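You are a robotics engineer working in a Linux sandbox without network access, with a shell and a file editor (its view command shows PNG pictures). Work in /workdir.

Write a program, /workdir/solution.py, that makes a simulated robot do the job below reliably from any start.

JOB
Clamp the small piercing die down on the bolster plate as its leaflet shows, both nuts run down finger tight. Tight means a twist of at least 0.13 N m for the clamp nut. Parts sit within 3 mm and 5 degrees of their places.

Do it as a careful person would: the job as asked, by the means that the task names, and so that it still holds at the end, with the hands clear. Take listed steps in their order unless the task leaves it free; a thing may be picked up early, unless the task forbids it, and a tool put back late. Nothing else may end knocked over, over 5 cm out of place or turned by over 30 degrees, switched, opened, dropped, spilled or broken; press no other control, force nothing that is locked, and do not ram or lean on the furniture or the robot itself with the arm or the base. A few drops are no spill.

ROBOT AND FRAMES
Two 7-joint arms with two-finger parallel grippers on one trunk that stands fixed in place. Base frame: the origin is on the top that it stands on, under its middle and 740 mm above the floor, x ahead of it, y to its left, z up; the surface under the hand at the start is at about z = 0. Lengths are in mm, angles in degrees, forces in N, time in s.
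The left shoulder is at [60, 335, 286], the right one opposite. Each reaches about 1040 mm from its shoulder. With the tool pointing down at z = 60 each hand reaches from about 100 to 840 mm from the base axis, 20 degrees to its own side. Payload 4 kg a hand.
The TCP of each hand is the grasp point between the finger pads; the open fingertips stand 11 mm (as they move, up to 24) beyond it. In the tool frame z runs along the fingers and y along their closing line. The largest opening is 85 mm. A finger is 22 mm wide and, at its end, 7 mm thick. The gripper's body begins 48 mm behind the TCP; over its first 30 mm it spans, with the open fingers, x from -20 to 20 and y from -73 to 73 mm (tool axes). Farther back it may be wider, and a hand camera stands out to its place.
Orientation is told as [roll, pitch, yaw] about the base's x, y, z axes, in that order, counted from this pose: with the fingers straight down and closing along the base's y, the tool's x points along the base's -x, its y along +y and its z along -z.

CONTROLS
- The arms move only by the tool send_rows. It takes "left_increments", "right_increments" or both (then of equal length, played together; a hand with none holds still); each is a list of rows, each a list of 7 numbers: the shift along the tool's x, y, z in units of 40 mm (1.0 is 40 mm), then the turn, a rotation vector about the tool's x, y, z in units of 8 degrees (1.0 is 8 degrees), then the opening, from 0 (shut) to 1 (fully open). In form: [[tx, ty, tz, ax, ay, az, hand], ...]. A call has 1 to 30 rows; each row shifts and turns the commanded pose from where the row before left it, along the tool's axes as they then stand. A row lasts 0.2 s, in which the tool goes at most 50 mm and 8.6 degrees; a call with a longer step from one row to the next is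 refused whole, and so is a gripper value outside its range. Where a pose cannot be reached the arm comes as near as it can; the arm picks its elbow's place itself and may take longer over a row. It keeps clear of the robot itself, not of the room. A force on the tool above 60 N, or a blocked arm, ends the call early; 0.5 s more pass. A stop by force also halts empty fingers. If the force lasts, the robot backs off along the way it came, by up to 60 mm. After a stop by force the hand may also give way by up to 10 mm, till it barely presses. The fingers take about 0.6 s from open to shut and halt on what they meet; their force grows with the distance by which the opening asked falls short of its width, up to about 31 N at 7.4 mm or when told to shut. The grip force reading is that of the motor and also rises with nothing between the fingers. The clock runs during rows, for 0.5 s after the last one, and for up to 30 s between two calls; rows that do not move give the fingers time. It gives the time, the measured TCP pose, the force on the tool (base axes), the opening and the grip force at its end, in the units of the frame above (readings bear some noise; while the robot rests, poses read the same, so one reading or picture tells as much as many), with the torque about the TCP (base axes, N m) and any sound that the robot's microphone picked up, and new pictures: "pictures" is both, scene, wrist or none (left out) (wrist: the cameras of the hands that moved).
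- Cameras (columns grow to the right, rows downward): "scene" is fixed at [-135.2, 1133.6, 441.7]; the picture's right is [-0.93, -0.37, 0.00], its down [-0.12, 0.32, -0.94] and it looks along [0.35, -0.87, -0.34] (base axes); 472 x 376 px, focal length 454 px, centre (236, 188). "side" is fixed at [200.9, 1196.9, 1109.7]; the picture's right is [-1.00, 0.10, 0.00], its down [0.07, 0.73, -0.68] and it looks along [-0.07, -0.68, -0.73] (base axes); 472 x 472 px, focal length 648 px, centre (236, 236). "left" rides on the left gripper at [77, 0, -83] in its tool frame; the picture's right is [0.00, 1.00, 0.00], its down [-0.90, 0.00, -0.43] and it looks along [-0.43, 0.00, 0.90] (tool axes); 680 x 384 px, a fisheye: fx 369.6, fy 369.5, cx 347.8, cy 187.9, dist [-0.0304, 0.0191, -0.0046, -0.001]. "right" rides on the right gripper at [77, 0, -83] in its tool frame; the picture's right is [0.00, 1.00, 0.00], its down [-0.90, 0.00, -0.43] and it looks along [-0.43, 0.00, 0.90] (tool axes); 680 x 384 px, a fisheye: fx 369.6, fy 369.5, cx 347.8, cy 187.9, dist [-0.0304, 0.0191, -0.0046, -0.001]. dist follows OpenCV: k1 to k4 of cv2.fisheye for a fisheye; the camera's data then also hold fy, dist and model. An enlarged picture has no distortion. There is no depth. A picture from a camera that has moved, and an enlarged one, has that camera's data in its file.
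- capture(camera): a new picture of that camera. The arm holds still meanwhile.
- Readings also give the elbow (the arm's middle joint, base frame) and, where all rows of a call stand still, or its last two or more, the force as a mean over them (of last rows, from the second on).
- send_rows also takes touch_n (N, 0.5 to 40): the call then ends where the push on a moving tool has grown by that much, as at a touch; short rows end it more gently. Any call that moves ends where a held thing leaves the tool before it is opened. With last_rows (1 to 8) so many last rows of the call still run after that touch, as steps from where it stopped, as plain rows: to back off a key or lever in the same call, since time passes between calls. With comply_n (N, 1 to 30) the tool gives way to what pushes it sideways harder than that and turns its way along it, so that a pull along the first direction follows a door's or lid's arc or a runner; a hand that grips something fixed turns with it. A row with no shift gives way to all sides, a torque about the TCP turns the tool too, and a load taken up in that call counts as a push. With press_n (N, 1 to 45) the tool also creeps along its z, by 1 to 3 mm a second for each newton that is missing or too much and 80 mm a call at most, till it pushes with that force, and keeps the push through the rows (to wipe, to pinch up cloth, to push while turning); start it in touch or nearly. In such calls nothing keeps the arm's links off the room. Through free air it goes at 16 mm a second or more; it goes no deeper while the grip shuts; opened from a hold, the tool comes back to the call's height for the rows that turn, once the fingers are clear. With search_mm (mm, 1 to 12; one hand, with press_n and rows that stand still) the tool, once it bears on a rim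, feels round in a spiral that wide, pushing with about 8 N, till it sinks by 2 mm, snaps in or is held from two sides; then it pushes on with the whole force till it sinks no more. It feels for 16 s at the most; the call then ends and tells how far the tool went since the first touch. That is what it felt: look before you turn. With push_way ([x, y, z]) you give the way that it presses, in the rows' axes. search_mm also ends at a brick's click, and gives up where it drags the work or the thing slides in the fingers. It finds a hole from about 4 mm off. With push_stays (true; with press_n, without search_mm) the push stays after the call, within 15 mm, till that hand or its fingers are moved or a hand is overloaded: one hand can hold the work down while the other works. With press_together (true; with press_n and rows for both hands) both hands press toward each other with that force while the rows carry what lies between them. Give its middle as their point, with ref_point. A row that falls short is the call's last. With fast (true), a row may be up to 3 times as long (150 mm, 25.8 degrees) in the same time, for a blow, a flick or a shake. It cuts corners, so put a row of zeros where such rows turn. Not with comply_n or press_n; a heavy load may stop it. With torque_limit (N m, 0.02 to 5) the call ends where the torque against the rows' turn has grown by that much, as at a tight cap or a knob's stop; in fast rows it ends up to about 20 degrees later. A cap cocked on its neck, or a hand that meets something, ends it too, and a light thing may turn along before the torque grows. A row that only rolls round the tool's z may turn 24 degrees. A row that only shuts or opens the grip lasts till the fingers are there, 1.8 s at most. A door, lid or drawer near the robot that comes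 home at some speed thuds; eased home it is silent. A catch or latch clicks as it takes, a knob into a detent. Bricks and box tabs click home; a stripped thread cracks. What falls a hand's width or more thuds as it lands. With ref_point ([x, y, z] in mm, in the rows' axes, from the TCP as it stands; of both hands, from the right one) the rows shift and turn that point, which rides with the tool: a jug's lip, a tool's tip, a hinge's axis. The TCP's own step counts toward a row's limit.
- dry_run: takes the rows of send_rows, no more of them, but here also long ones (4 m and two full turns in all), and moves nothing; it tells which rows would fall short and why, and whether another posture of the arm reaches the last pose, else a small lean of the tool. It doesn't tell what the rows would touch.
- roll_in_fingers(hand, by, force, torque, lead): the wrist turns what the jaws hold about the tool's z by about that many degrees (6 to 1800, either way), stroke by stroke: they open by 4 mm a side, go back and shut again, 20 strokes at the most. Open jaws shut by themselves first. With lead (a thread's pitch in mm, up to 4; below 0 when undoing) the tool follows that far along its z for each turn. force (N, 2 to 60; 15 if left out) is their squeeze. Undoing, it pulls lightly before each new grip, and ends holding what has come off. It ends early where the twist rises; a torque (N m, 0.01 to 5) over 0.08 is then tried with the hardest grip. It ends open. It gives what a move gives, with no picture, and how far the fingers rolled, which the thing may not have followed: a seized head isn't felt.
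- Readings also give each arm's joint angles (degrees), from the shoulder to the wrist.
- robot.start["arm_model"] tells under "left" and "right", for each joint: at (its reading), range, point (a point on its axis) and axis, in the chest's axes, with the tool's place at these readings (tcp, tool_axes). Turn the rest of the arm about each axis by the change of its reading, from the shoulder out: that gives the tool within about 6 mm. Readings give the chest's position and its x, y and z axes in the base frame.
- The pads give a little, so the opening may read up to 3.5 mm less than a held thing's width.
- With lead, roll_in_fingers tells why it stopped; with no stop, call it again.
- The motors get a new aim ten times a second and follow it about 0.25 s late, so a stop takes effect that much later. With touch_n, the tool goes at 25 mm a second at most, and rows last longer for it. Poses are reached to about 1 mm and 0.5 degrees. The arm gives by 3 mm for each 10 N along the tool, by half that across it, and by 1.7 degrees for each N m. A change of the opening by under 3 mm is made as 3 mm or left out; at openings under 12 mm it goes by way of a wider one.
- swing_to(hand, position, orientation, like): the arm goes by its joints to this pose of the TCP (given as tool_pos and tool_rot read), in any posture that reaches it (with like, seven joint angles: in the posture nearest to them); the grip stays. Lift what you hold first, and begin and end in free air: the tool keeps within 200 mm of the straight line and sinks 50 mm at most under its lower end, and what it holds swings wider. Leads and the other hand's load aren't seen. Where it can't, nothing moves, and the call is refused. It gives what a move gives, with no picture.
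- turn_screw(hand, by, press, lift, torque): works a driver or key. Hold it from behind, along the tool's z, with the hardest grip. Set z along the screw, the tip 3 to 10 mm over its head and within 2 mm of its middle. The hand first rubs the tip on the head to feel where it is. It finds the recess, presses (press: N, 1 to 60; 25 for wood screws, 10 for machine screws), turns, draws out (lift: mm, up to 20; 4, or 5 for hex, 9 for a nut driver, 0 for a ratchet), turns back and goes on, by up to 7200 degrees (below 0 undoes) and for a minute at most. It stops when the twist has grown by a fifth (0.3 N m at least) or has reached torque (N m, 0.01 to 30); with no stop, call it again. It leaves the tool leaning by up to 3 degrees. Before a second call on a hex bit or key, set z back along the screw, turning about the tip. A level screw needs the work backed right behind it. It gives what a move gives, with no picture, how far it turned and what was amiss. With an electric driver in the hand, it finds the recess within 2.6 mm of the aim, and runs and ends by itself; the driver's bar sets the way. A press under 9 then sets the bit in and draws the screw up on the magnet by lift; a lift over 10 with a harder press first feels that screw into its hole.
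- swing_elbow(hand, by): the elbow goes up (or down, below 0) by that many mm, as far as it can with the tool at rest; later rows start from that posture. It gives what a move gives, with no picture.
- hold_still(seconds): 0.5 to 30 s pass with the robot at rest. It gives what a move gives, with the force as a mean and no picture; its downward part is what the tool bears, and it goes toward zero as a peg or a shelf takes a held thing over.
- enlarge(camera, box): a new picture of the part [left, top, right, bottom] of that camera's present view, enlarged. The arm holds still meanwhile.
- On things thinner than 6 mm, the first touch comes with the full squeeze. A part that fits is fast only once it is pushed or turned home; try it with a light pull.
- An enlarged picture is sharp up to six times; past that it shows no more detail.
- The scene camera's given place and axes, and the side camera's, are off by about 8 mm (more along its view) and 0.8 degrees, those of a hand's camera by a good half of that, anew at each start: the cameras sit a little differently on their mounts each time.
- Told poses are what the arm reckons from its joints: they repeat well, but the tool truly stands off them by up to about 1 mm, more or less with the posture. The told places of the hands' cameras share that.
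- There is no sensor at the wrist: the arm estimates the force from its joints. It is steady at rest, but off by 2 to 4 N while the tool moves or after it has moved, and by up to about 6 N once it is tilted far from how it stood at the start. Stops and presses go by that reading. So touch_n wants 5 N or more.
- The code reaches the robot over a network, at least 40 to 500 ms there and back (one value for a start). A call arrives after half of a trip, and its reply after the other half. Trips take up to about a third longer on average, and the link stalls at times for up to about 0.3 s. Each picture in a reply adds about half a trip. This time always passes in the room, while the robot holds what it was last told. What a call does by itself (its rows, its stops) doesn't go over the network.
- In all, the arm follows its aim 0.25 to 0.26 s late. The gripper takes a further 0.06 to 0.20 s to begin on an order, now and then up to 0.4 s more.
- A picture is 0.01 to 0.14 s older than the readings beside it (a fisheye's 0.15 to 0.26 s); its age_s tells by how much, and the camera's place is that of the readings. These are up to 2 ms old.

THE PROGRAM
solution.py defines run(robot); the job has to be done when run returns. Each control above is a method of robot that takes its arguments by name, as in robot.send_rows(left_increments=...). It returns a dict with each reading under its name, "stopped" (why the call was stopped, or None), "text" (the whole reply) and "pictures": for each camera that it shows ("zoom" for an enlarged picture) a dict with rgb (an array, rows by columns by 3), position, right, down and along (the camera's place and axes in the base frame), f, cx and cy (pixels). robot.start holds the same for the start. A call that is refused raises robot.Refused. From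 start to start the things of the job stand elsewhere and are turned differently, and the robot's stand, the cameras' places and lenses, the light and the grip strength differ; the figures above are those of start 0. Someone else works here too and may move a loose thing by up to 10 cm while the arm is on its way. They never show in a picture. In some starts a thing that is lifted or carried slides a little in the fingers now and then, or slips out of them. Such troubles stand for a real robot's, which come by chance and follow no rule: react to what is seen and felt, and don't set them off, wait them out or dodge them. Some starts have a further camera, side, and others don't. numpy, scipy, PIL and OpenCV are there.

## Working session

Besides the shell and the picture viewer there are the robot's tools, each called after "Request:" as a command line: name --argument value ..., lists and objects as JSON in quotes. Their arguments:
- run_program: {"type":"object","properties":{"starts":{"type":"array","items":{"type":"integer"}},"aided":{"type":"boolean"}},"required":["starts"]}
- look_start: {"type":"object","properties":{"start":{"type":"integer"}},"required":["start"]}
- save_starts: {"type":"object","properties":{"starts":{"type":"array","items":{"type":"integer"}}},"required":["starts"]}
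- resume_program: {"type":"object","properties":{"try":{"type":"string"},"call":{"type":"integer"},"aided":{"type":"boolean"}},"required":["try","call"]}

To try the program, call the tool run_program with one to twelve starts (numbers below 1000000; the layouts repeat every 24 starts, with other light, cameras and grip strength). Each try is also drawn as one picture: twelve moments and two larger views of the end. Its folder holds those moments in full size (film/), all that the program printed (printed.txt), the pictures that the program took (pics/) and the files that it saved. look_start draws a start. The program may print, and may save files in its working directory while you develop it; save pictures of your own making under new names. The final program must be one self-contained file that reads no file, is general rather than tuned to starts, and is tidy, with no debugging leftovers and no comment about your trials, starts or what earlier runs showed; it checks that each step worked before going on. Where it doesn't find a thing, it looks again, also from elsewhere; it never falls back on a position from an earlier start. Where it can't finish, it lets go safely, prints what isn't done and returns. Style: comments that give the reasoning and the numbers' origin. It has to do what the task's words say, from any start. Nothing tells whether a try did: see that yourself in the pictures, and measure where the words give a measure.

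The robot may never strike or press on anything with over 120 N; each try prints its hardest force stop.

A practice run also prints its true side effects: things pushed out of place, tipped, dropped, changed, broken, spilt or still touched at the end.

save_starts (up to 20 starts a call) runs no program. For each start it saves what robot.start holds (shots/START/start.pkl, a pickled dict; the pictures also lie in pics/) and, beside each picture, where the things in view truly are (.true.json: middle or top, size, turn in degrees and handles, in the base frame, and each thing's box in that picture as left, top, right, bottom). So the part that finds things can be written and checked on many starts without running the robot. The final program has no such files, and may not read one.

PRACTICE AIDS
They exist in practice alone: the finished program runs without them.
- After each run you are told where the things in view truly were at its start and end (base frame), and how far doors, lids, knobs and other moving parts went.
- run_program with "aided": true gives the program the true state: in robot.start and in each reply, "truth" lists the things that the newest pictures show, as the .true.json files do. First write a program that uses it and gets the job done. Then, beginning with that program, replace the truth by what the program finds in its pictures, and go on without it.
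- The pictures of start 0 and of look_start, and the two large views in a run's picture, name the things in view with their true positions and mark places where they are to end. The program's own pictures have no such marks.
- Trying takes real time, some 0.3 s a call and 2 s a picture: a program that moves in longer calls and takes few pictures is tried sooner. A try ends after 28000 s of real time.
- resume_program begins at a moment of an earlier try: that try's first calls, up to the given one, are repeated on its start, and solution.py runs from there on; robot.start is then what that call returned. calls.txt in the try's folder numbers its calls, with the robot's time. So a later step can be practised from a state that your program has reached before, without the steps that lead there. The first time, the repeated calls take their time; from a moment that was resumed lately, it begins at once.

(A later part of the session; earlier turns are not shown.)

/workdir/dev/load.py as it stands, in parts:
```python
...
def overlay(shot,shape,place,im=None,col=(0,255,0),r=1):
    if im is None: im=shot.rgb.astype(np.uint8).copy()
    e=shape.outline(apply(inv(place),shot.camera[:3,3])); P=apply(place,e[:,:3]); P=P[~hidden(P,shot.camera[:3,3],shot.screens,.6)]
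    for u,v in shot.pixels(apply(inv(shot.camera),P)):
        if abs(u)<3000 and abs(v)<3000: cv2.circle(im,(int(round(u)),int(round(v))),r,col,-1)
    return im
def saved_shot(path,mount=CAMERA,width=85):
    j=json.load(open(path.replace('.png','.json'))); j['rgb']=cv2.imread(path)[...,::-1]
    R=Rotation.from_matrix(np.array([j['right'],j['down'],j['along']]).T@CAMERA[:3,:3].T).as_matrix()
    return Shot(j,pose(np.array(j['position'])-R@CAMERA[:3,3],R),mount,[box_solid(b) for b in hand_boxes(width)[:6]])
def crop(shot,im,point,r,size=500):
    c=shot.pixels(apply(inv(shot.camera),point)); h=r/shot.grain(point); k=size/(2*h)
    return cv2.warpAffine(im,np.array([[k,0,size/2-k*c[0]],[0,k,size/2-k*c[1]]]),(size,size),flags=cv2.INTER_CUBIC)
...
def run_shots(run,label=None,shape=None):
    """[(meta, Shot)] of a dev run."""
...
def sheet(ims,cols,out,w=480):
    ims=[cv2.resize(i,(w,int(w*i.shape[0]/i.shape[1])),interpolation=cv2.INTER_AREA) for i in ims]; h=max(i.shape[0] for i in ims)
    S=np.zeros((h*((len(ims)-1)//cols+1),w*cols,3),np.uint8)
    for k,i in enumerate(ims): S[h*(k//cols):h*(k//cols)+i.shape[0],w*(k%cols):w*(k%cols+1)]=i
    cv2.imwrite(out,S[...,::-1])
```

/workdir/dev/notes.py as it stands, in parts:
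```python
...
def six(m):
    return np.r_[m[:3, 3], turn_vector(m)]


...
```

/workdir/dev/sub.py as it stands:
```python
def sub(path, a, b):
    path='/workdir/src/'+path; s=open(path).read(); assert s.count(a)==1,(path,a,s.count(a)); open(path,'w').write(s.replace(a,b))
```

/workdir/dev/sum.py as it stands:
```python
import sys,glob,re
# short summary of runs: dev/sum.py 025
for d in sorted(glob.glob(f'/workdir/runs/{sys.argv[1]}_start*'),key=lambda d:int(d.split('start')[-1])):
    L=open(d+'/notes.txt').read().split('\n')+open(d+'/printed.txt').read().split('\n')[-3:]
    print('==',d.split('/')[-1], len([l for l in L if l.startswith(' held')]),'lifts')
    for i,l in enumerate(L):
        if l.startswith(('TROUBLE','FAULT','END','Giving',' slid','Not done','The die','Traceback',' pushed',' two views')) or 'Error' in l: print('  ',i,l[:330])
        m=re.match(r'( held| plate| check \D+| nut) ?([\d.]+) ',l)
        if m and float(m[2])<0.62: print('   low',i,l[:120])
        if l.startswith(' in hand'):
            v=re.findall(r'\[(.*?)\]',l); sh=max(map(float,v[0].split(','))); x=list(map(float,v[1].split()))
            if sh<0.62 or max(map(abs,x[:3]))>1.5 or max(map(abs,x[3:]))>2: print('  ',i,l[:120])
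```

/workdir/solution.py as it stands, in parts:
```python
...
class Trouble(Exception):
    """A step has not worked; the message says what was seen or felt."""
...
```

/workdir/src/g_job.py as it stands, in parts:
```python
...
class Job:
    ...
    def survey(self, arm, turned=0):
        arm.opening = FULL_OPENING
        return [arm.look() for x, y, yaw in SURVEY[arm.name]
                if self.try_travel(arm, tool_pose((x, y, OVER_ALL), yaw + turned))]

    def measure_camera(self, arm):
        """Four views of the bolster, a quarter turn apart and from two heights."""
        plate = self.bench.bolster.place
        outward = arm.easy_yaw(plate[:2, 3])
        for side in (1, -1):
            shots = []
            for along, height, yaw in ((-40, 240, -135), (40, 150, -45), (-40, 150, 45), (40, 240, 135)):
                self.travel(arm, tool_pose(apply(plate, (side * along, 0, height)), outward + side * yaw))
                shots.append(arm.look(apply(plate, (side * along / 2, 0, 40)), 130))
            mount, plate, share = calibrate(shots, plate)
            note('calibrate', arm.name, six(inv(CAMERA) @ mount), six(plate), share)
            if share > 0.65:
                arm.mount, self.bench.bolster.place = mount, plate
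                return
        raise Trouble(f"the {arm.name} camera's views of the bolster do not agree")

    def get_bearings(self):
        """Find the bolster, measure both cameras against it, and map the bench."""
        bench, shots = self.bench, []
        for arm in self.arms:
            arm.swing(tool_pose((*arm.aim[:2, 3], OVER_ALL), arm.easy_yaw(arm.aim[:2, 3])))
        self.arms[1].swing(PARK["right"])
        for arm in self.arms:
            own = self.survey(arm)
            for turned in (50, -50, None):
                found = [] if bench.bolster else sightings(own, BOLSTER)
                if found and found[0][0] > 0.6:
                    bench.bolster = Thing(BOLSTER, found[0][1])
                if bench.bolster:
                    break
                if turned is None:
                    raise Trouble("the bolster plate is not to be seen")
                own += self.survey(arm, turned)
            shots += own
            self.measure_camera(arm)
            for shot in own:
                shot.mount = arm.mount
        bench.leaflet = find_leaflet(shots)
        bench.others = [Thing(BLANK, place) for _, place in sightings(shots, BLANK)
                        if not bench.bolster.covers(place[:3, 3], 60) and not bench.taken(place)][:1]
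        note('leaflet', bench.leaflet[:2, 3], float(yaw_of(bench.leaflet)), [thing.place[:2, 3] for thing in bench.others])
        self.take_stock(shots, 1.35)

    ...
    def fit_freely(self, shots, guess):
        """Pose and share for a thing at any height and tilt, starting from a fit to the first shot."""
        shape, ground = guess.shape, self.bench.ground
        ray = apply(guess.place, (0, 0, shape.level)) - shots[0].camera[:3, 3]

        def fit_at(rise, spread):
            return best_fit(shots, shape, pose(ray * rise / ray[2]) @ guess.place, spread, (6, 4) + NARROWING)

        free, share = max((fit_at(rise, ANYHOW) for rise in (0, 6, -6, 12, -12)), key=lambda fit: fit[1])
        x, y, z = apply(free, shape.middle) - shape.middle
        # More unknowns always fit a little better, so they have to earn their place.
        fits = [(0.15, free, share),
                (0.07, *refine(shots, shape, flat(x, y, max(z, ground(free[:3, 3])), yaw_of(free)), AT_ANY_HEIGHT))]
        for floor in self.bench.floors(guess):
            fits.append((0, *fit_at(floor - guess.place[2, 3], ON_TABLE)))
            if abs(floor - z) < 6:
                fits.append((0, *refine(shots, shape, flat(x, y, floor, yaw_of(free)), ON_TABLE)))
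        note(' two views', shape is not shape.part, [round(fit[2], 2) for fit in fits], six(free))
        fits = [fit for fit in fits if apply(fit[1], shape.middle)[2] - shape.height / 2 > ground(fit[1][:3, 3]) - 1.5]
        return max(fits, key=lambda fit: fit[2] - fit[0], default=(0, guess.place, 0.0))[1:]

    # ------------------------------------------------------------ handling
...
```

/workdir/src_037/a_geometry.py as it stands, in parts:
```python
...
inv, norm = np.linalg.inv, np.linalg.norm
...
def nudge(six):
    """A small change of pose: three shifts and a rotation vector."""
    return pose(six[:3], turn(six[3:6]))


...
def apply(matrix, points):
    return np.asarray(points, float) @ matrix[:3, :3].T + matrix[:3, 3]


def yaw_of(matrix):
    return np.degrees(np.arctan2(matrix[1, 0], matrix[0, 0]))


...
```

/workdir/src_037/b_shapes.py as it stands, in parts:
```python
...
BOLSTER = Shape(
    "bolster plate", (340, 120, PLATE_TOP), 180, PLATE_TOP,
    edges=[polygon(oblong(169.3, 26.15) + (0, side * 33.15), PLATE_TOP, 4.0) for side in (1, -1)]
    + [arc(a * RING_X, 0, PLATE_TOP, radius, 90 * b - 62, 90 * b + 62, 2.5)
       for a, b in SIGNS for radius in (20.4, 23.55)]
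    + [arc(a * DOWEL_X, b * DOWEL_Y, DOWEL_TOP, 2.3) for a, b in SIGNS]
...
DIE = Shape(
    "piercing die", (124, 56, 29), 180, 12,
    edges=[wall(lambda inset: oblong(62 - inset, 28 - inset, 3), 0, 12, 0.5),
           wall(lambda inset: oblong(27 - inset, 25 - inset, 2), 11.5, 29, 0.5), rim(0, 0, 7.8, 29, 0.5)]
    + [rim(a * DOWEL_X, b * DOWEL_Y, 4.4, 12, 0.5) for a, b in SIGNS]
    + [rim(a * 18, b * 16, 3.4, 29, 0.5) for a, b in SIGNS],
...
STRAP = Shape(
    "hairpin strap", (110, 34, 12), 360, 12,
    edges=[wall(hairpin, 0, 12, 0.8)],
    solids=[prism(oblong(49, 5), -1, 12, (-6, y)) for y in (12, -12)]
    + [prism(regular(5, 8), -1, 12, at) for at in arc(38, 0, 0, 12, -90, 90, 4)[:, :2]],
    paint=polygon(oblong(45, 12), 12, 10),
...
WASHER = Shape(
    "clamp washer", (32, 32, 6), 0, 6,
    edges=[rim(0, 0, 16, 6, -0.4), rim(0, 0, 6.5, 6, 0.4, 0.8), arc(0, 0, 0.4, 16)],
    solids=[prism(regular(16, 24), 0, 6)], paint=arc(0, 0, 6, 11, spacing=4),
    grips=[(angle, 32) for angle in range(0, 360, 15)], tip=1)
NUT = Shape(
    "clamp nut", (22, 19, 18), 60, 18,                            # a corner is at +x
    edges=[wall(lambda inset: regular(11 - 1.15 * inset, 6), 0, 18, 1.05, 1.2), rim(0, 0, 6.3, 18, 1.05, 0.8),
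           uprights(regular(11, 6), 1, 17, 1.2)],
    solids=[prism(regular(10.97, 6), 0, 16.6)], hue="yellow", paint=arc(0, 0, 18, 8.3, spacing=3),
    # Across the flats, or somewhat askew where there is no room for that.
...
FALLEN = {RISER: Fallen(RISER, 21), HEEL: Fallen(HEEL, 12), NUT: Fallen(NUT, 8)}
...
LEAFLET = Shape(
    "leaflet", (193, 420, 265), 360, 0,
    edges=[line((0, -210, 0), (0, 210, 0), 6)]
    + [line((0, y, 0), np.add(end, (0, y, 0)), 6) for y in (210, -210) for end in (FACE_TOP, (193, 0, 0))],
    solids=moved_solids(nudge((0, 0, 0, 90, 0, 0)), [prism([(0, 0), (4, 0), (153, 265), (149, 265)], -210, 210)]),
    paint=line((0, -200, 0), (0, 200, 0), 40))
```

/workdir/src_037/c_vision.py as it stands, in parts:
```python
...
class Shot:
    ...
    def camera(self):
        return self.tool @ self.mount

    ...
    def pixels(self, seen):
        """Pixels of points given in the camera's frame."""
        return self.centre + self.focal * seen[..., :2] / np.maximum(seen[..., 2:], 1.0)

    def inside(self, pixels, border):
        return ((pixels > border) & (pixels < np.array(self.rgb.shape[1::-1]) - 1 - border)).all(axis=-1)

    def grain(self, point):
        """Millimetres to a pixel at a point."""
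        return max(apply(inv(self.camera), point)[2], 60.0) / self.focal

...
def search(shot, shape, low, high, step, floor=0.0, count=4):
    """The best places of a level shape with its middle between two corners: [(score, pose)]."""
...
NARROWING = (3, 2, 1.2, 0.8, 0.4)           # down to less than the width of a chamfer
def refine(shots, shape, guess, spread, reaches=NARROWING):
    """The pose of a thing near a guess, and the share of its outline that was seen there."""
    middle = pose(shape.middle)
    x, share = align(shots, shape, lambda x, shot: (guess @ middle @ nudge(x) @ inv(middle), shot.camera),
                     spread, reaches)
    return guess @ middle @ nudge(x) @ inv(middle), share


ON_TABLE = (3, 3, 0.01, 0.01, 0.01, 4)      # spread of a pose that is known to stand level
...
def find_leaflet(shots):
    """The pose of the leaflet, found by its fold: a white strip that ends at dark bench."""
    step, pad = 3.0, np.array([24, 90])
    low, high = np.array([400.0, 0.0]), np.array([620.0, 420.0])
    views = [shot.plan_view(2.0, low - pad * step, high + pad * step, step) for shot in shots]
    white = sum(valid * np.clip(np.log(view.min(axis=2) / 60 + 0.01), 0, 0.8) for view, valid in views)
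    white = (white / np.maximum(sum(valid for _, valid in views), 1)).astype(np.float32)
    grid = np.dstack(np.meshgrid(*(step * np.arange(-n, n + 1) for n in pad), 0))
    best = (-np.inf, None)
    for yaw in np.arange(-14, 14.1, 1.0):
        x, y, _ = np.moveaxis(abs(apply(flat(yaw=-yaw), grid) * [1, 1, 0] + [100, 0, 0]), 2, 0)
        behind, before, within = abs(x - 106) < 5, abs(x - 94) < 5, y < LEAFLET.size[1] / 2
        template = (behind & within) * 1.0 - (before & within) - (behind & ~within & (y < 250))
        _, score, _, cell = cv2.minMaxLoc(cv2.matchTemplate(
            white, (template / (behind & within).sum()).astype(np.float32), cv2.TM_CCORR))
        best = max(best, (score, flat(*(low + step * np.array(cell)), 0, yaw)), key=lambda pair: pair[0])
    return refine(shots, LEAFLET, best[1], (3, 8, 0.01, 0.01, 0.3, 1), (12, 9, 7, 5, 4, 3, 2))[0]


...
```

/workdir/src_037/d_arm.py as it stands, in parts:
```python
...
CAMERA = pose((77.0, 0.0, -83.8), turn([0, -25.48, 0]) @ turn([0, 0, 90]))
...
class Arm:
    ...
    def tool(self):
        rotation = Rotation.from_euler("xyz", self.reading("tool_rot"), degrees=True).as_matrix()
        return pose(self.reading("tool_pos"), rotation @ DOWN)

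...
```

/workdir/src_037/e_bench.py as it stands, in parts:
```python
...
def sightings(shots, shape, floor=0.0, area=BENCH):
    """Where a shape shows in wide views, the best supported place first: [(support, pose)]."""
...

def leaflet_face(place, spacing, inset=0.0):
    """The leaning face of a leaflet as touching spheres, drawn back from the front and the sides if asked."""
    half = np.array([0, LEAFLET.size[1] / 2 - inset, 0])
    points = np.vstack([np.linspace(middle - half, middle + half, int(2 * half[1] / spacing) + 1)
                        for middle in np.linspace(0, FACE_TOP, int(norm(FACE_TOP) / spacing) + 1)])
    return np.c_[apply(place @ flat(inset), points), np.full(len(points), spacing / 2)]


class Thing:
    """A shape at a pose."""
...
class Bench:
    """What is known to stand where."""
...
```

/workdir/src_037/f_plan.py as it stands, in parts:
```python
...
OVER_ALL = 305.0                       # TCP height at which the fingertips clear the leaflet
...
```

```bash
cd /workdir; grep -h RETIGHT runs/038_start*/notes.txt; python3 dev/sum.py 038 | grep -v END | cut -c1-200; grep -h ' set ' runs/038_start13/notes.txt runs/038_start20/notes.txt | cut -c1-100
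```

```text
RETIGHT 1.0 the twist at the wrist rose to the torque asked for 137.59 77.8 80.5 80.53
RETIGHT 1.0 the twist at the wrist rose to the torque asked for 136.72 135.35 80.57 80.21
RETIGHT 1.0 the twist at the wrist rose to the torque asked for 134.77 74.18 80.4 80.53
RETIGHT 1.0 the twist at the wrist rose to the torque asked for 73.63 131.72 80.59 80.7
RETIGHT 1.0 the twist at the wrist rose to the torque asked for 76.77 135.14 80.51 80.61
== 038_start13 11 lifts
   84  in hand [0.79, 0.75, 0.75, 0.74, 0.41] [-0.07  0.05 -4.39  0.07 -0.09 -0.07] 33.9
   189 The die is clamped: all parts are at their places and both nuts are tight.
== 038_start15 12 lifts
   15  two views False [0.69, 0.69, 0.68, 0.68] [157.98 437.    -0.42   0.48  -0.08  85.69]
   86  in hand [0.81, 0.76, 0.77, 0.75, 0.45] [ 0.09 -0.01 -3.9   0.03 -0.12  0.03] 33.9
   126 TROUBLE the clamp washer has slipped out of the fingers 703.7 [186.9  40.9  92.9] stopped in row 4 (left hand): the held thing left the tool; the commanded pose is now the measured one [{'centr
   128  two views False [0.9, 0.73, 0.63, 0.64, 0.7, 0.7, 0.3] [210.35  68.22   2.48  -7.24   4.09   0.01]
   142 TROUBLE the fingers shut to 0 mm at the clamp washer 797.0 [210.4  69.   27.8] None [{'centre': [225.0, 127.0, 3.0], 'yaw': 54.0, 'tilt': 180, 'foot_top_z': [0.0, 6.0]}, {'centre': [346.0, 302.
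   184  pushed stopped in row 3 (left hand): it sank and bears again, or is held from two sides; the commanded pose is now the measured one -0.04 [2.1 1.3 0. ]
   223 The die is clamped: all parts are at their places and both nuts are tight.
== 038_start20 11 lifts
   15  two views False [0.66, 0.63, 0.57, 0.57] [270.15 431.33  -2.02   0.22   0.93  81.71]
   185 The die is clamped: all parts are at their places and both nuts are tight.
== 038_start21 11 lifts
   15  two views False [0.56, 0.56, 0.56, 0.55] [170.8  436.4   -0.75   0.06   0.56 159.79]
   183 The die is clamped: all parts are at their places and both nuts are tight.
== 038_start22 11 lifts
   15  two views False [0.78, 0.78, 0.76, 0.76] [182.35 447.19  -0.84  -0.23  -0.08 171.29]
   51  in hand [0.93, 0.88, 0.88, 0.15, 0.2] [-0.04 -0.04 -3.12  0.01  0.1   0.05] 53.9
   184 The die is clamped: all parts are at their places and both nuts are tight.
 set [-0.34  0.1  -0.14  0.04  0.12  0.17]
 set [-0.49  0.39  1.79  0.05  0.15 -0.02]
 set [ 0.14 -0.09  0.73 -0.04 -0.12 -0.09]
 set [-0.03  0.03  0.48  0.04 -0.03 -0.12]
 set [-0.49 -0.53  0.39 -0.1  -0.01  0.18]
 set [ 0.07 -0.23  0.78 -0.05 -0.17  0.08]
 set [-0.18 -0.11  0.86 -0.   -0.05  0.11]
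 set [-0.09  0.95  7.84 -0.15 -0.13  0.07]
 set [-0.34  0.1   7.72  0.01  0.27 -0.22]
 set [ 0.21  0.38 11.13  0.   -0.09  0.22]
 set [ 0.4  -0.09 13.13  0.13 -0.   -0.16]
 set [ 0.47 -0.04  0.4  -0.17 -0.32  0.02]
 set [-0.54  0.25  0.42  0.15  0.15 -0.04]
 set [-0.34  0.01  0.55 -0.03  0.32  0.1 ]
 set [-0.04  0.05  0.76 -0.14 -0.03 -0.12]
 set [-0.72  0.13  0.52  0.06  0.21  0.01]
 set [-0.27 -0.8   0.62 -0.16  0.04  0.01]
 set [ 1.04  0.07  0.9  -0.04 -0.13  0.04]
 set [-0.5  -0.58  7.1  -0.39  0.03 -0.01]
 set [ 0.85 -0.35  7.11 -0.04  0.21  0.12]
 set [ 0.15  0.36 10.82  0.11 -0.06 -0.23]
 set [-0.11 -0.34 11.28 -0.07  0.    0.34]
```

```bash
cd /workdir && grep -h 'spot piercing' runs/03[478]_start*/notes.txt | cut -c1-120; cat > dev/t28.py <<'EOF'
exec(open('dev/load.py').read())
ims=[]
for run in ('038_start21','038_start20'):
    for m,s in run_shots(run,('spot','spot2'),'die')[:3]:
        p,sh=refine([s],DIE,m['place'],ON_TABLE); print(run,m['label'],sh,six(p),s.grain(p[:3,3]),s.camera[:3,3])
        ims.append(crop(s,overlay(s,DIE,p),apply(p,DIE.middle),85,520))
sheet(ims,3,'/tmp/die.png',520)
EOF
python3 dev/t28.py
```

```text
spot piercing die False [0] [0.84, 0.39, 0.38] [0.78]
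spot piercing die False [np.float64(-0.00036810147585519815)] [0.86, 0.35, 0.33] [0.79]
spot piercing die False [np.float64(-0.0004204158504652611)] [0.22, 0.16, 0.15] []
spot piercing die False [np.float64(-0.001153927206566152)] [0.73, 0.26, 0.24] [0.92]
spot piercing die False [0] [0.72, 0.39, 0.39] [0.75]
spot piercing die False [np.float64(-0.0007674190826723049)] [0.69, 0.39, 0.34] [0.75]
spot piercing die False [0] [0.71, 0.39, 0.38] [0.8]
spot piercing die False [np.float64(-6.565433238847618e-05)] [0.68, 0.38, 0.34] [0.76]
spot piercing die False [0] [0.74, 0.37, 0.36] [0.8]
spot piercing die False [np.float64(-0.000816825368891827)] [0.72, 0.33, 0.31] [0.76]
spot piercing die False [0] [0.81, 0.39, 0.38] [0.8]
spot piercing die False [np.float64(-8.703211705629599e-05)] [0.69, 0.22, 0.15] [0.92]
spot piercing die False [np.float64(-0.0007151419690920591)] [0.71, 0.24, 0.2] [0.74]
spot piercing die False [0] [0.83, 0.43, 0.37] [0.73]
spot piercing die False [np.float64(-7.544463419684178e-05)] [0.68, 0.23, 0.18] [0.86]
spot piercing die False [0] [0.73, 0.36, 0.36] [0.78]
spot piercing die False [np.float64(-0.0003326405430676971)] [0.69, 0.15, 0.15] [0.85]
spot piercing die False [0] [0.83, 0.4, 0.37] [0.73]
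spot piercing die False [np.float64(-0.00029581021655822326)] [0.68, 0.27, 0.21] [0.87]
spot piercing die False [0] [0.83, 0.4, 0.36] [0.76]
spot piercing die False [np.float64(-0.0005179129360115553)] [0.71, 0.16, 0.14] [0.82]
038_start21 spot 0.730544747081712 [170.93 436.5   -0.    -0.     0.   159.8 ] 0.3923081430038581 [221.88 492.67 380.74]
038_start21 spot2 0.7567067530064755 [171.04 437.6   -0.    -0.     0.   159.77] 0.3195127281811325 [136.57 504.4  400.54]
038_start21 spot 0.8677932405566601 [170.84 437.81  -0.    -0.     0.   159.76] 0.31660182692203254 [204.56 540.11 195.79]
038_start20 spot 0.7827788649706457 [271.33 431.85  -0.     0.    -0.    81.79] 0.41115352480835915 [338.97 461.85 240.01]
038_start20 spot2 0.7671102661596958 [270.13 432.09  -0.     0.     0.    81.85] 0.33427754351235434 [267.52 507.06 260.16]
038_start20 spot 0.844776119402985 [271.17 432.09  -0.     0.    -0.    81.85] 0.33033120723861564 [359.7  414.58 227.34]
```

View /tmp/die.png

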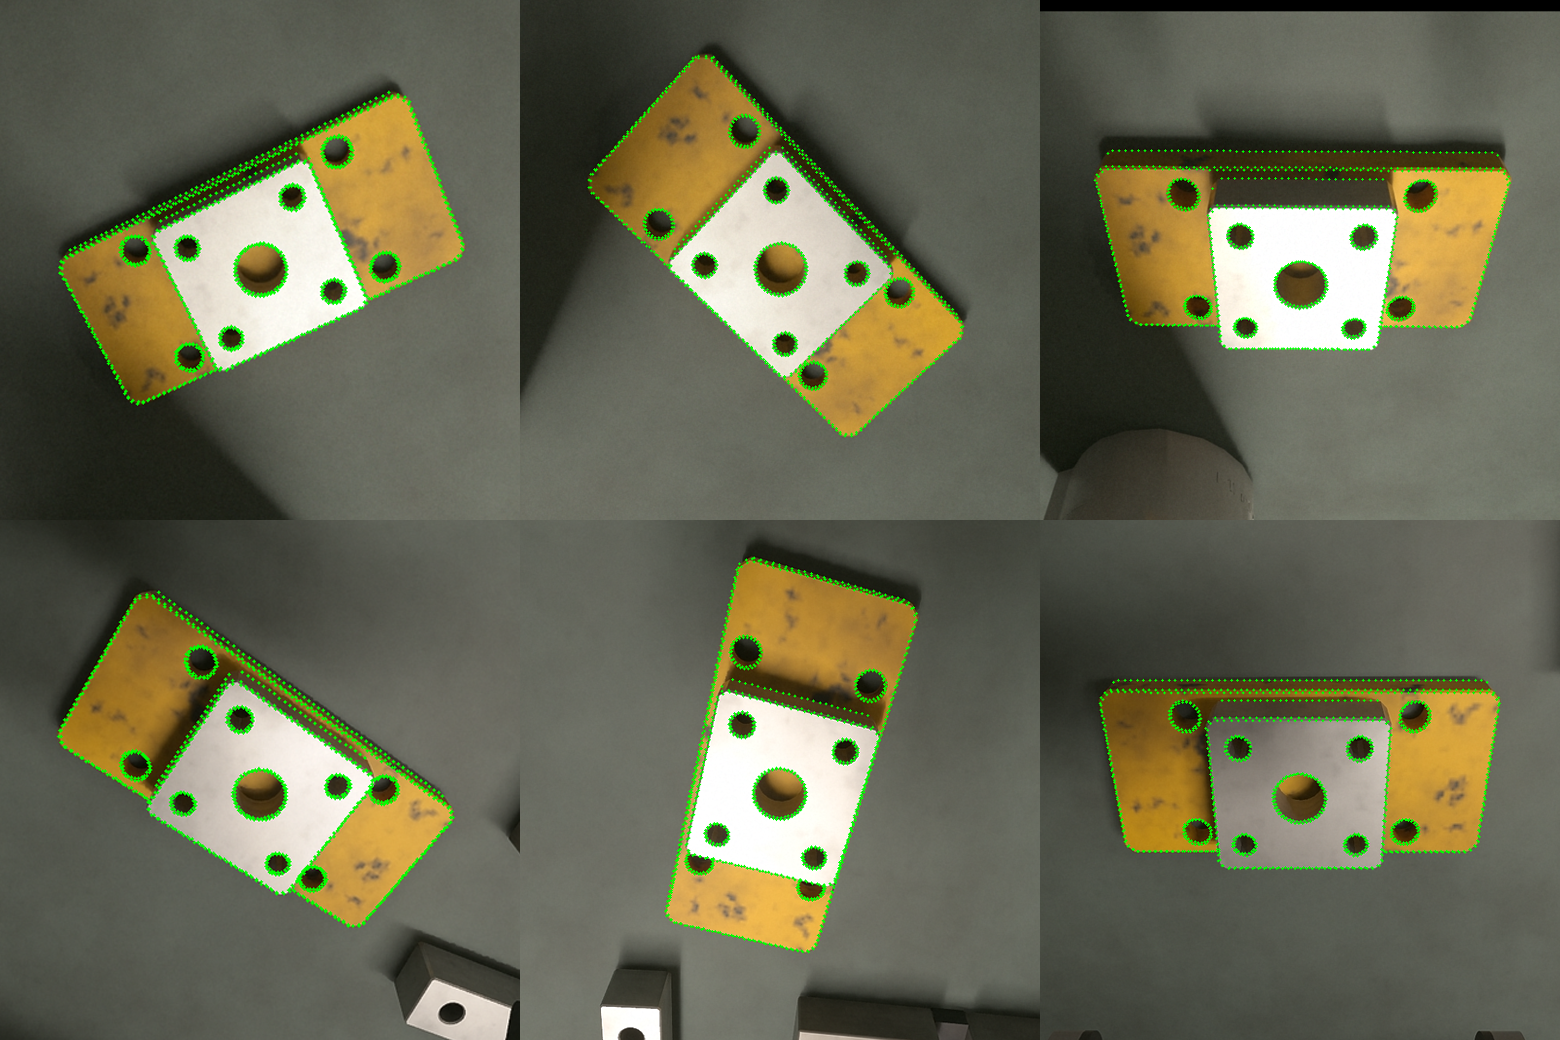

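```bash
cd /workdir && python3 - <<'EOF'
exec(open('dev/sub.py').read())
sub('g_job.py','''        return max(fits, key=lambda fit: fit[2] - fit[0], default=(0, guess.place, 0.0))[1:]
''','''        _, place, share = max(fits, key=lambda fit: fit[2] - fit[0], default=(0, guess.place, 0.0))
        # The arm misjudges its own place by about a millimetre, and differently for each shot.
        singly = [refine([shot], shape, place, (1, 1, 0.01, 0.01, 0.01, 0.01), NARROWING[2:])[1] for shot in shots]
        return place, max(share, np.mean(singly))
''')
EOF
cat > dev/t27.py <<'EOF'
exec(open('dev/load.py').read())
import re,types
def note(*a): pass
old={}; old.update(globals()); exec(open('src_037/g_job.py').read(),old)
for run in sys.argv[1:]:
    L=open(f'runs/{run}/notes.txt').read()
    cal=[l for l in L.split('\n') if l.startswith('calibrate')][-1]
    b=list(map(float,re.findall(r'\[(.*?)\]',cal)[1].split()))
    bench=Bench(); bench.bolster=Thing(BOLSTER,nudge(np.array(b)))
    job=types.SimpleNamespace(bench=bench)
    S=run_shots(run,('spot','spot2')); out=[]
    for (m1,s1),(m2,s2) in zip(S,S[1:]):
        if m2['label']!='spot2': continue
        part=m2['shape']
        if part is STRAP: continue
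        r=[]
        for sh in [part]+([FALLEN[part]] if part in FALLEN else []):
            g=max((refine([s1],sh,p,ON_TABLE) for _,p in search(s1,sh,m2['place'][:2,3]-10,m2['place'][:2,3]+10,.75,m2['place'][2,3],3)),key=lambda f:f[1])[0]
            a=old['Job'].fit_freely(job,[s1,s2],Thing(sh,g)); n=Job.fit_freely(job,[s1,s2],Thing(sh,g))
            r.append(f'{a[1]:.2f}>{n[1]:.2f}')
        out.append(part.name.split()[-1 if part in (NUT,WASHER,DIE) else 0]+' '+'/'.join(r))
    print(run,'; '.join(out),flush=True)
EOF
timeout 570 python3 dev/t27.py 038_start21 038_start20 038_start15 037_start9 037_start10 037_start11 034_start8
```

```text
038_start21 die 0.55>0.74
038_start20 die 0.58>0.78
038_start15 die 0.68>0.72; washer 0.89>0.89
037_start9 die 0.76>0.77; riser 0.26>0.22/0.85>0.88; riser 0.23>0.23/0.70>0.83; riser 0.75>0.75/0.43>0.49; heel 0.93>0.96/0.28>0.29; heel 0.95>0.95/0.26>0.28; heel 0.97>0.97/0.30>0.27; washer 0.82>0.84; washer 0.92>0.92; nut 0.90>0.92/0.56>0.53
037_start10 die 0.79>0.79; heel 0.23>0.29/0.80>0.80; washer 0.85>0.88; washer 0.96>0.96; nut 0.94>0.95/0.52>0.52
037_start11 die 0.75>0.77; riser 0.63>0.71/0.63>0.65; washer 0.82>0.84; washer 0.95>0.96; nut 0.85>0.91/0.54>0.55; nut 0.92>0.92/0.51>0.52; nut 0.96>0.96/0.42>0.49; nut 0.93>0.93/0.34>0.51; nut 0.94>0.94/0.44>0.51
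034_start8 die 0.71>0.76; nut 0.90>0.90/0.40>0.40; riser 0.37>0.36/0.71>0.71; riser 0.14>0.31/0.70>0.72
```

View /workdir/runs/038_start22/film.png

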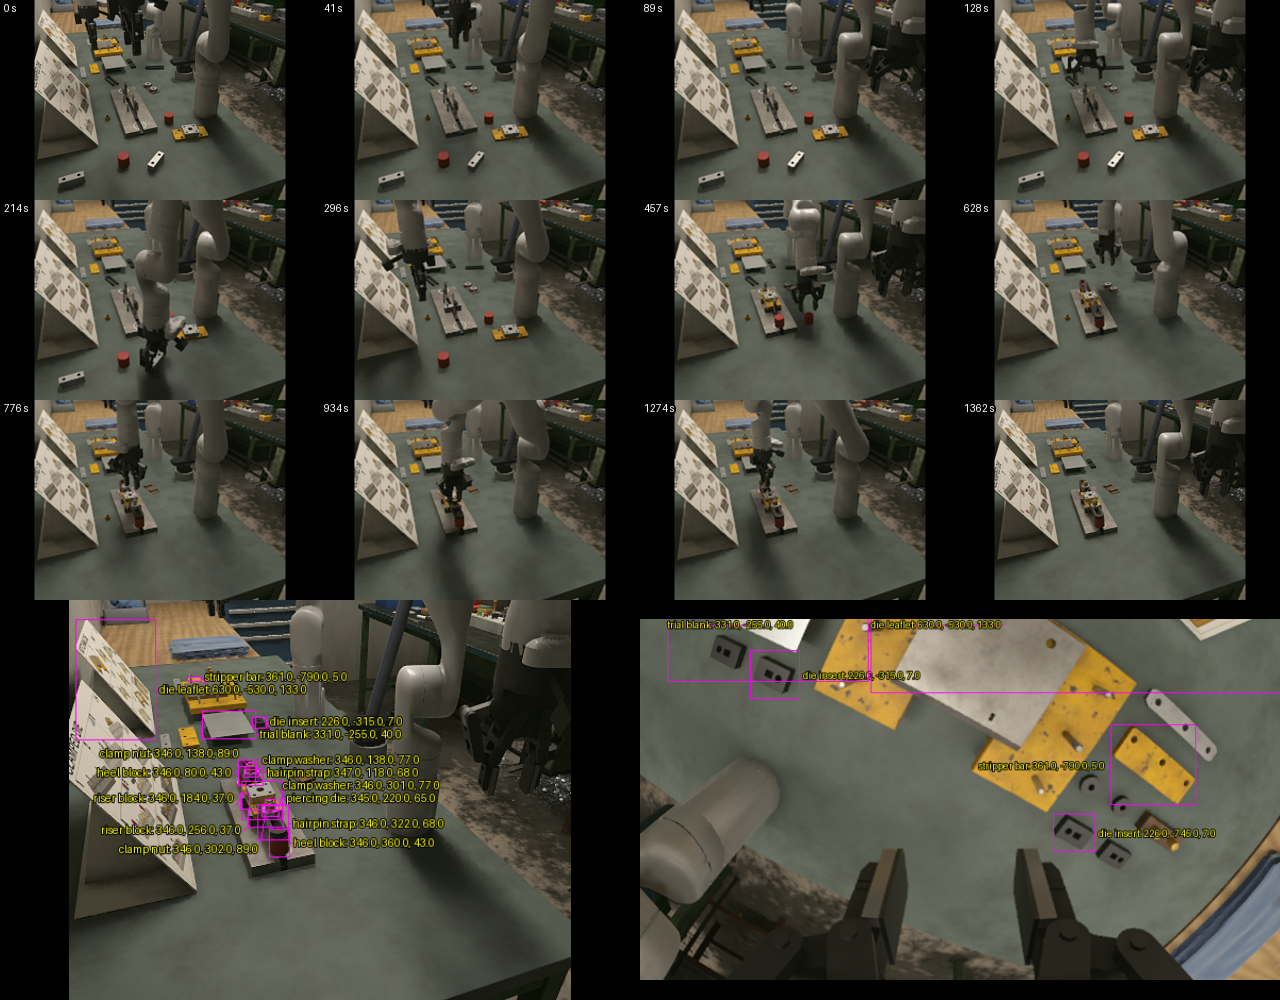

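```bash
cd /workdir && sed -n 1,30p dev/t22.py | cut -c1-250; ls shots | head -40 | tr '\n' ' '; ls shots/5 shots/5/pics
```

```text
import sys
exec(open('dev/load.py').read())
ims=[]
for m,s in run_shots('032_start3')[:6]:
    print(m['label'],m['file'],s.tool[:3,3],m['place'][:3,3],s.rgb.shape)
    im=overlay(s,FALLEN[NUT],flat(510,77,0,-19+90),r=2)
    ims.append(im)
sheet(ims,3,'/tmp/a.png',500)
0 1 10 11 12 13 14 15 16 17 18 19 2 20 21 22 23 3 4 5 6 7 8 9 shots/5:
pics
start.pkl

shots/5/pics:
000_left.json
000_left.png
000_left.true.json
000_right.json
000_right.png
000_right.true.json
000_scene.json
000_scene.png
000_scene.true.json
000_side.json
000_side.png
000_side.true.json
```

```bash
cd /workdir && python3 - <<'EOF'
exec(open('dev/sub.py').read())
sub('c_vision.py','''    """The pose of the leaflet, found by its fold: a white strip that ends at dark bench."""''',
'''    """The pose of the leaflet, or None.  It is found by its fold: a white strip that ends at dark bench."""''')
sub('c_vision.py','''    return refine(shots, LEAFLET, best[1], (3, 8, 0.01, 0.01, 0.3, 1), (12, 9, 7, 5, 4, 3, 2))[0]
''','''    note('leaflet score', best[0])
    if best[0] < 0.15:                   # clean paper in full view scores 0.8
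        return None
    return refine(shots, LEAFLET, best[1], (3, 8, 0.01, 0.01, 0.3, 1), (12, 9, 7, 5, 4, 3, 2))[0]
''')
EOF
cat > dev/t29.py <<'EOF'
exec(open('dev/load.py').read())
def note(*a): print(*a,end=' ')
ims=[]
for run in sorted(glob.glob('runs/038*')+glob.glob('runs/037*')+glob.glob('runs/034*')+glob.glob('runs/028*')):
    F=sorted(glob.glob(run+'/pics/*zoom.png'))[:16]
    S=[saved_shot(f) for f in F]; S=[s for s in S if abs(s.tool[2,3]-OVER_ALL)<6][:6]
    L=find_leaflet(S); print(run,len(S),L[:2,3],flush=True)
    if len(ims)<6:
        u,v=np.meshgrid(np.linspace(210,-210,840),np.linspace(1,0,608)); P=apply(L,np.dstack([v*149,u,v*265]))
        out=np.zeros((608,840,3),np.uint8); best=np.full((608,840),1e9)
        for s in [saved_shot(f) for f in F]:
            px=s.pixels(apply(inv(s.camera),P)).astype(np.float32); d=norm(P-s.camera[:3,3],axis=2)/s.focal; ok=s.inside(px,1)&(d<best)
            out[ok]=cv2.remap(s.rgb,px,None,cv2.INTER_LINEAR)[ok]; best[ok]=d[ok]
        ims.append(out)
sheet(ims,3,'/tmp/leaf.png',600)
EOF
python3 dev/t29.py
```

```text
leaflet score 0.27770358324050903 runs/028_start12 6 [462.03 320.05]
leaflet score 0.19427591562271118 runs/028_start14 6 [449.65 190.97]
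leaflet score 0.19139565527439117 runs/028_start18 6 [456.5  222.38]
leaflet score 0.14042848348617554 Traceback (most recent call last):
  File "/workdir/dev/t29.py", line 7, in <module>
    L=find_leaflet(S); print(run,len(S),L[:2,3],flush=True)
                                        ~^^^^^^
TypeError: 'NoneType' object is not subscriptable
```

View /tmp/leaf.png

```text
The path /tmp/leaf.png does not exist. Please provide a valid path.
```

```bash
cd /workdir && sed -i 's/if best\[0\] < 0.15:  /if best[0] < 0.01:  /' src/c_vision.py && python3 - <<'EOF'
s=open('/workdir/dev/t29.py').read()
s=s.replace("print(run,len(S),L[:2,3],flush=True)","""n=int(run.split('start')[1])%24; T=[t for f in glob.glob(f'shots/{n}/pics/*.true.json') for t in (lambda j: j if isinstance(j,list) else j.get('things',j))(json.load(open(f))) if t['name']=='clamping leaflet']
    print(run[5:],(apply(L,(96.5,0,0))[:2]-T[0]['centre'][:2]) if T else None,flush=True)""")
s=s.replace("def note(*a): print(*a,end=' ')","def note(*a): print(round(a[1],2),end=' ')")
s=s.replace("sorted(glob.glob('runs/038*')+glob.glob('runs/037*')+glob.glob('runs/034*')+glob.glob('runs/028*'))","glob.glob('runs/038*')+glob.glob('runs/037*')+glob.glob('runs/034*')+glob.glob('runs/028*')")
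open('/workdir/dev/t29.py','w').write(s)
EOF
python3 dev/t29.py
```

```text
0.32 038_start22 [-4.39 -0.72]
0.44 038_start15 [ 9.27 -0.82]
0.2 038_start20 [-0.75 -8.27]
0.29 038_start13 [ 0.06 -3.31]
0.28 038_start21 [ 2.76 -2.5 ]
0.16 037_start11 [-1.27 -2.39]
0.19 037_start10 [-4.37 -0.85]
0.47 037_start9 [ 0.47 -1.86]
0.43 034_start6 [  8.69 -12.05]
0.2 034_start8 [-2.08  1.53]
0.19 028_start14 [-3.88 -3.18]
0.32 028_start5 [ 3.9  -0.97]
0.14 028_start3 [ 4.63 -2.75]
0.28 028_start12 [-5.54 -3.35]
0.19 028_start18 [ 3.98 -1.7 ]
0.44 028_start4 [-2.13 -2.  ]
```

View /tmp/leaf.png

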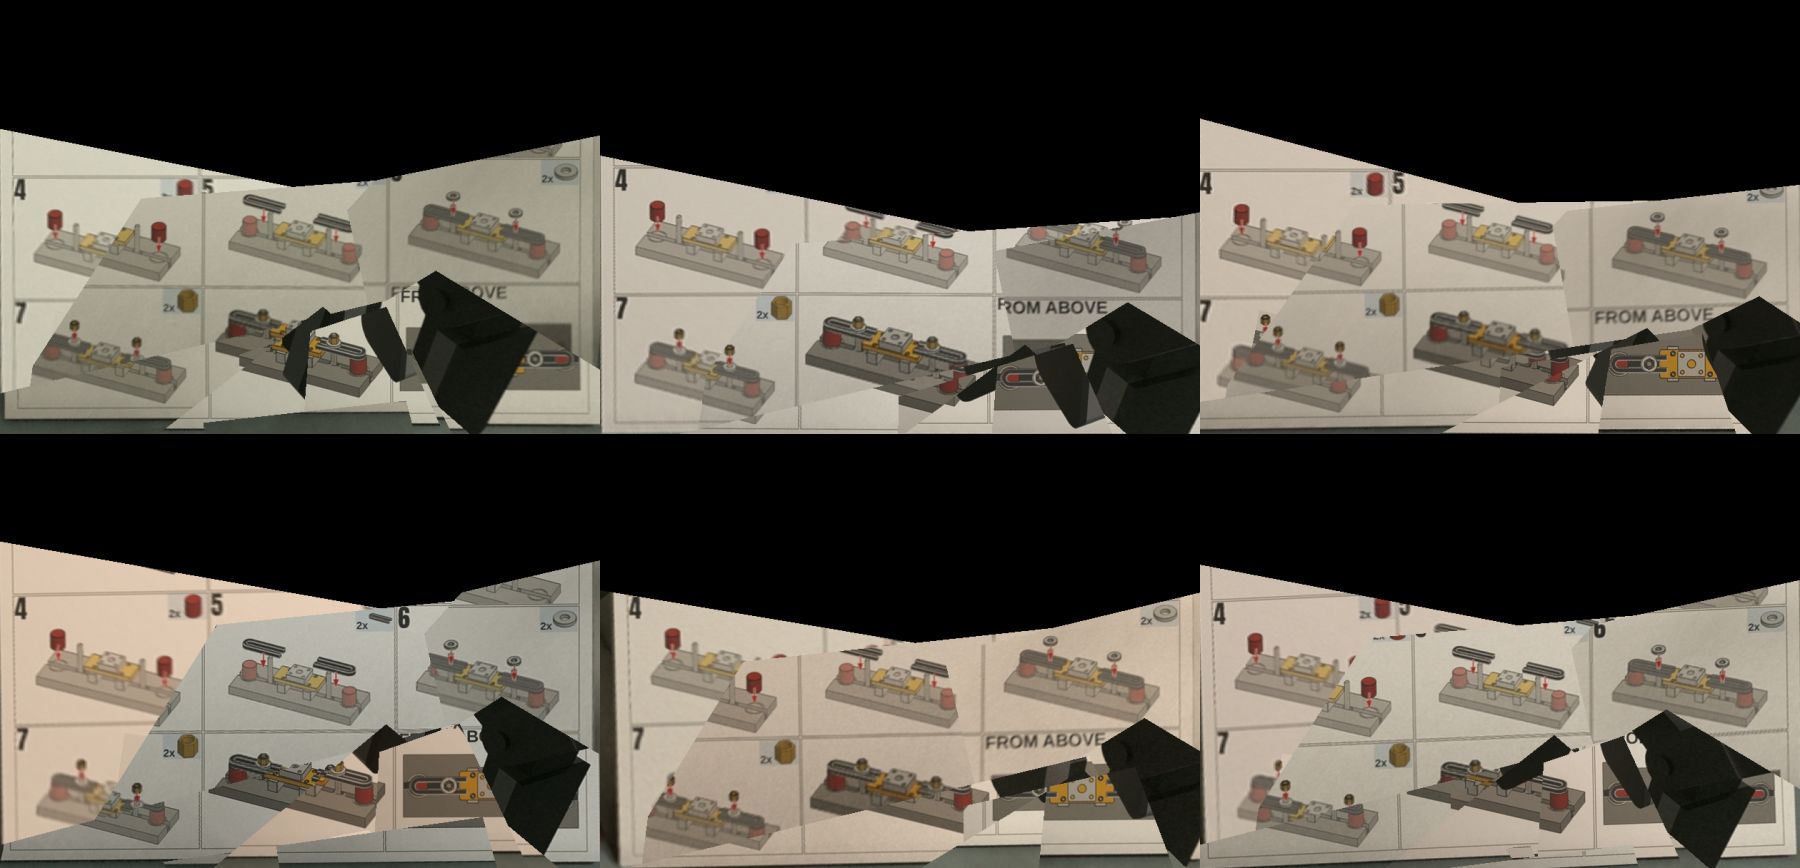

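```bash
cd /workdir && python3 - <<'EOF'
exec(open('dev/sub.py').read())
sub('c_vision.py','''    white = sum(valid * np.clip(np.log(view.min(axis=2) / 60 + 0.01), 0, 0.8) for view, valid in views)
    white = (white / np.maximum(sum(valid for _, valid in views), 1)).astype(np.float32)
''','''    views = [(np.log(view.min(axis=2) + 1), valid) for view, valid in views if valid.any()]
    # Exposures differ, so whiteness is counted from that of the bench, which fills most of each view.
    white = sum(valid * np.clip(view - np.percentile(view[valid], 25), 0, 0.8) for view, valid in views)
    white = (white / np.maximum(sum(valid for _, valid in views), 1)).astype(np.float32)
''')
EOF
cat > dev/t29.py <<'EOF'
exec(open('dev/load.py').read())
import re
old={}; old.update(globals()); exec(open('src_037/c_vision.py').read(),old)
def note(*a): print(round(a[1],2),end=' ')
for run in glob.glob('runs/038*')+glob.glob('runs/037*')+glob.glob('runs/034*')+glob.glob('runs/028*')+glob.glob('runs/025*'):
    txt=open(run+('/notes.txt' if glob.glob(run+'/notes.txt') else '/printed.txt')).read()
    M={l.split()[1]:CAMERA@nudge(np.array(list(map(float,re.findall(r'\[(.*?)\]',l)[0].split())))) for l in txt.split('\n') if l.startswith('calibrate')}
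    F=sorted(glob.glob(run+'/pics/*zoom.png'))[:16]
    S=[saved_shot(f) for f in F]; S=[s for s in S if abs(s.tool[2,3]-OVER_ALL)<6][:6]
    for k,s in enumerate(S): s.mount=M['left' if k<3 else 'right']
    n=int(run.split('start')[1])%24; T=[t for f in glob.glob(f'shots/{n}/pics/*.true.json') for t in (lambda j: j if isinstance(j,list) else j.get('things',j))(json.load(open(f))) if t['name']=='clamping leaflet']
    L=find_leaflet(S); O=old['find_leaflet'](S)
    print(run[5:],*[np.r_[apply(x,(96.5,0,0))[:2]-T[0]['centre'][:2],yaw_of(x)-T[0]['yaw']-90].round(1) for x in (L,O)],flush=True)
EOF
python3 dev/t29.py
```

```text
0.54 038_start22 [ 0.6 -2.3 -0.4] [ 0.6 -2.3 -0.4]
0.57 038_start15 [2.2 0.2 0.3] [2.2 0.2 0.3]
0.49 038_start20 [ 0.7 -0.8 -0.6] [ 0.7 -0.8 -0.6]
0.5 038_start13 [ 2.8 -0.9  0.5] [ 2.8 -0.9  0.5]
0.45 038_start21 [ 0.6 -2.2 -0.5] [ 0.6 -2.2 -0.5]
0.53 037_start11 [ 3.4  1.5 -0. ] [ 3.4  1.5 -0. ]
0.54 037_start10 [ 0.1 -3.  -0.1] [ 0.1 -3.  -0.1]
0.51 037_start9 [ 1.7 -3.  -0.1] [ 1.7 -3.  -0.1]
0.48 034_start6 [ 2.2 -1.8 -0.2] [ 2.2 -1.8 -0.2]
0.44 034_start8 [ 0.5 -0.9 -0.2] [ 0.5 -0.9 -0.2]
0.41 028_start14 [-0.6  1.2  0.7] [-0.6  1.2  0.6]
0.51 028_start5 [ 2.4 -2.   0.4] [ 2.4 -2.   0.4]
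0.49 028_start3 [ 2.1 -1.7 -0.2] [ 2.1 -1.7 -0.2]
0.48 028_start12 [2.  0.4 0.4] [2.  0.4 0.4]
0.49 028_start18 [ 2.8 -2.   0.2] [ 2.8 -2.   0.2]
0.46 028_start4 [ 0.3 -3.8 -0.3] [ 0.3 -3.8 -0.3]
0.48 025_start12 [ 1.5 -0.2 -0.1] [ 1.5 -0.2 -0.1]
0.47 025_start2 [ 1.3 -0.5 -0.3] [ 1.3 -0.5 -0.3]
0.42 025_start14 [-0.6  0.4  0.4] [-0.5  0.4  0.4]
0.52 025_start5 [ 2.6 -2.   0.3] [ 2.6 -2.   0.3]
0.46 025_start16 [ 0.4 -1.9 -0.5] [ 0.4 -1.9 -0.5]
0.49 025_start3 [ 1.5 -1.2 -0. ] [ 1.5 -1.2 -0. ]
```

```bash
cd /workdir && python3 - <<'EOF'
exec(open('dev/sub.py').read())
sub('c_vision.py','''    if best[0] < 0.01:                   # clean paper in full view scores 0.8
''','''    if best[0] < 0.2:                    # paper against bench gives about 0.5
''')
sub('e_bench.py','''def leaflet_face(''','''def find_bolster(shots):
    """The rough pose of the bolster, or None."""
    return next((place for support, place in sightings(shots, BOLSTER) if support > 0.6), None)


def leaflet_face(''')
sub('g_job.py','''            for turned in (50, -50, None):
                found = [] if bench.bolster else sightings(own, BOLSTER)
                if found and found[0][0] > 0.6:
                    bench.bolster = Thing(BOLSTER, found[0][1])
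                if bench.bolster:
                    break
                if turned is None:
                    raise Trouble("the bolster plate is not to be seen")
                own += self.survey(arm, turned)
            shots += own
            self.measure_camera(arm)
            for shot in own:
                shot.mount = arm.mount
        bench.leaflet = find_leaflet(shots)
''','''            bench.bolster = bench.bolster or Thing(BOLSTER, self.seek(BOLSTER, find_bolster, own))
            self.measure_camera(arm)
            for shot in own:
                shot.mount = arm.mount
            shots += own
        bench.leaflet = self.seek(LEAFLET, find_leaflet, shots)
''')
sub('g_job.py','''    def measure_camera(self, arm):''','''    def seek(self, shape, find, shots):
        """The pose that `find` makes out in wide views; while there is none, views from other sides are added."""
        turns = [50, -50, 100]
        while (place := find(shots)) is None:
            if not turns:
                raise Trouble(f"the {shape.name} is not to be seen")
            shots += self.survey(self.planner.active or self.arms[0], turns.pop(0))
        return place

    def measure_camera(self, arm):''')
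EOF
python3 --version; dev/build.sh final; awk 'length>118 {print FILENAME": "FNR": "length": "$0}' solution.py; cat > dev/unused.py <<'EOF'
import ast,collections,re
src=open('/workdir/solution.py').read(); t=ast.parse(src)
words=collections.Counter(re.findall(r'\w+',re.sub(r'#.*','',src)))
for n in ast.walk(t):
    if isinstance(n,(ast.FunctionDef,ast.ClassDef)) and words[n.name]<2: print('unused def',n.name)
    if isinstance(n,ast.Attribute) and isinstance(n.ctx,ast.Store) and not any(isinstance(m,ast.Attribute) and m.attr==n.attr and isinstance(m.ctx,ast.Load) for m in ast.walk(t)): print('unused attr',n.attr)
    if isinstance(n,(ast.FunctionDef,ast.Module)):
        st={m.id for m in ast.walk(n) if isinstance(m,ast.Name) and isinstance(m.ctx,ast.Store)}|({a.arg for a in n.args.args} if isinstance(n,ast.FunctionDef) else set())
        ld={m.id for m in ast.walk(n) if isinstance(m,ast.Name) and isinstance(m.ctx,ast.Load)}
        for x in st-ld-{'_','self'}: print('unused',x,'in',getattr(n,'name','module'))
    if isinstance(n,ast.Import):
        for a in n.names:
            if words[a.asname or a.name]<2: print('unused import',a.name)
EOF
python3 dev/unused.py
```

```text
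Python 3.13.15
solution.py: 229: 120:         return np.c_[eye + rays * (self.level - eye[2]) / rays[:, 2:], edges[:, 3:] - rays * edges[:, 5:] / rays[:, 2:]]
solution.py: 980: 123:         next_job = [rod((150, y, 0), (600, y, 0), 15) for y in self.bolster.place[1, 3] + NEXT_JOB - np.arange(0, 150, 30)]
solution.py: 1179: 119:         corners = [other.shoulder * [1, 1, 0], other.shoulder, *other.links(PARK[other.name]), PARK[other.name][:3, 3]]
solution.py: 1502: 119:         fits = [fit for fit in fits if apply(fit[1], shape.middle)[2] - shape.height / 2 > ground(fit[1][:3, 3]) - 1.5]
solution.py: 1532: 119:         shot = arm.look(apply(guess, shape.middle), norm(shape.size) / 2 + 6).behind(self.bench.screens(without=thing))
solution.py: 1654: 122:         stopped = arm.act(self.robot.roll_in_fingers, hand=arm.name, by=by, lead=float(np.sign(by) * PITCH), torque=TWIST)
unused eye in marks
unused cost in choose
unused attr lean
```

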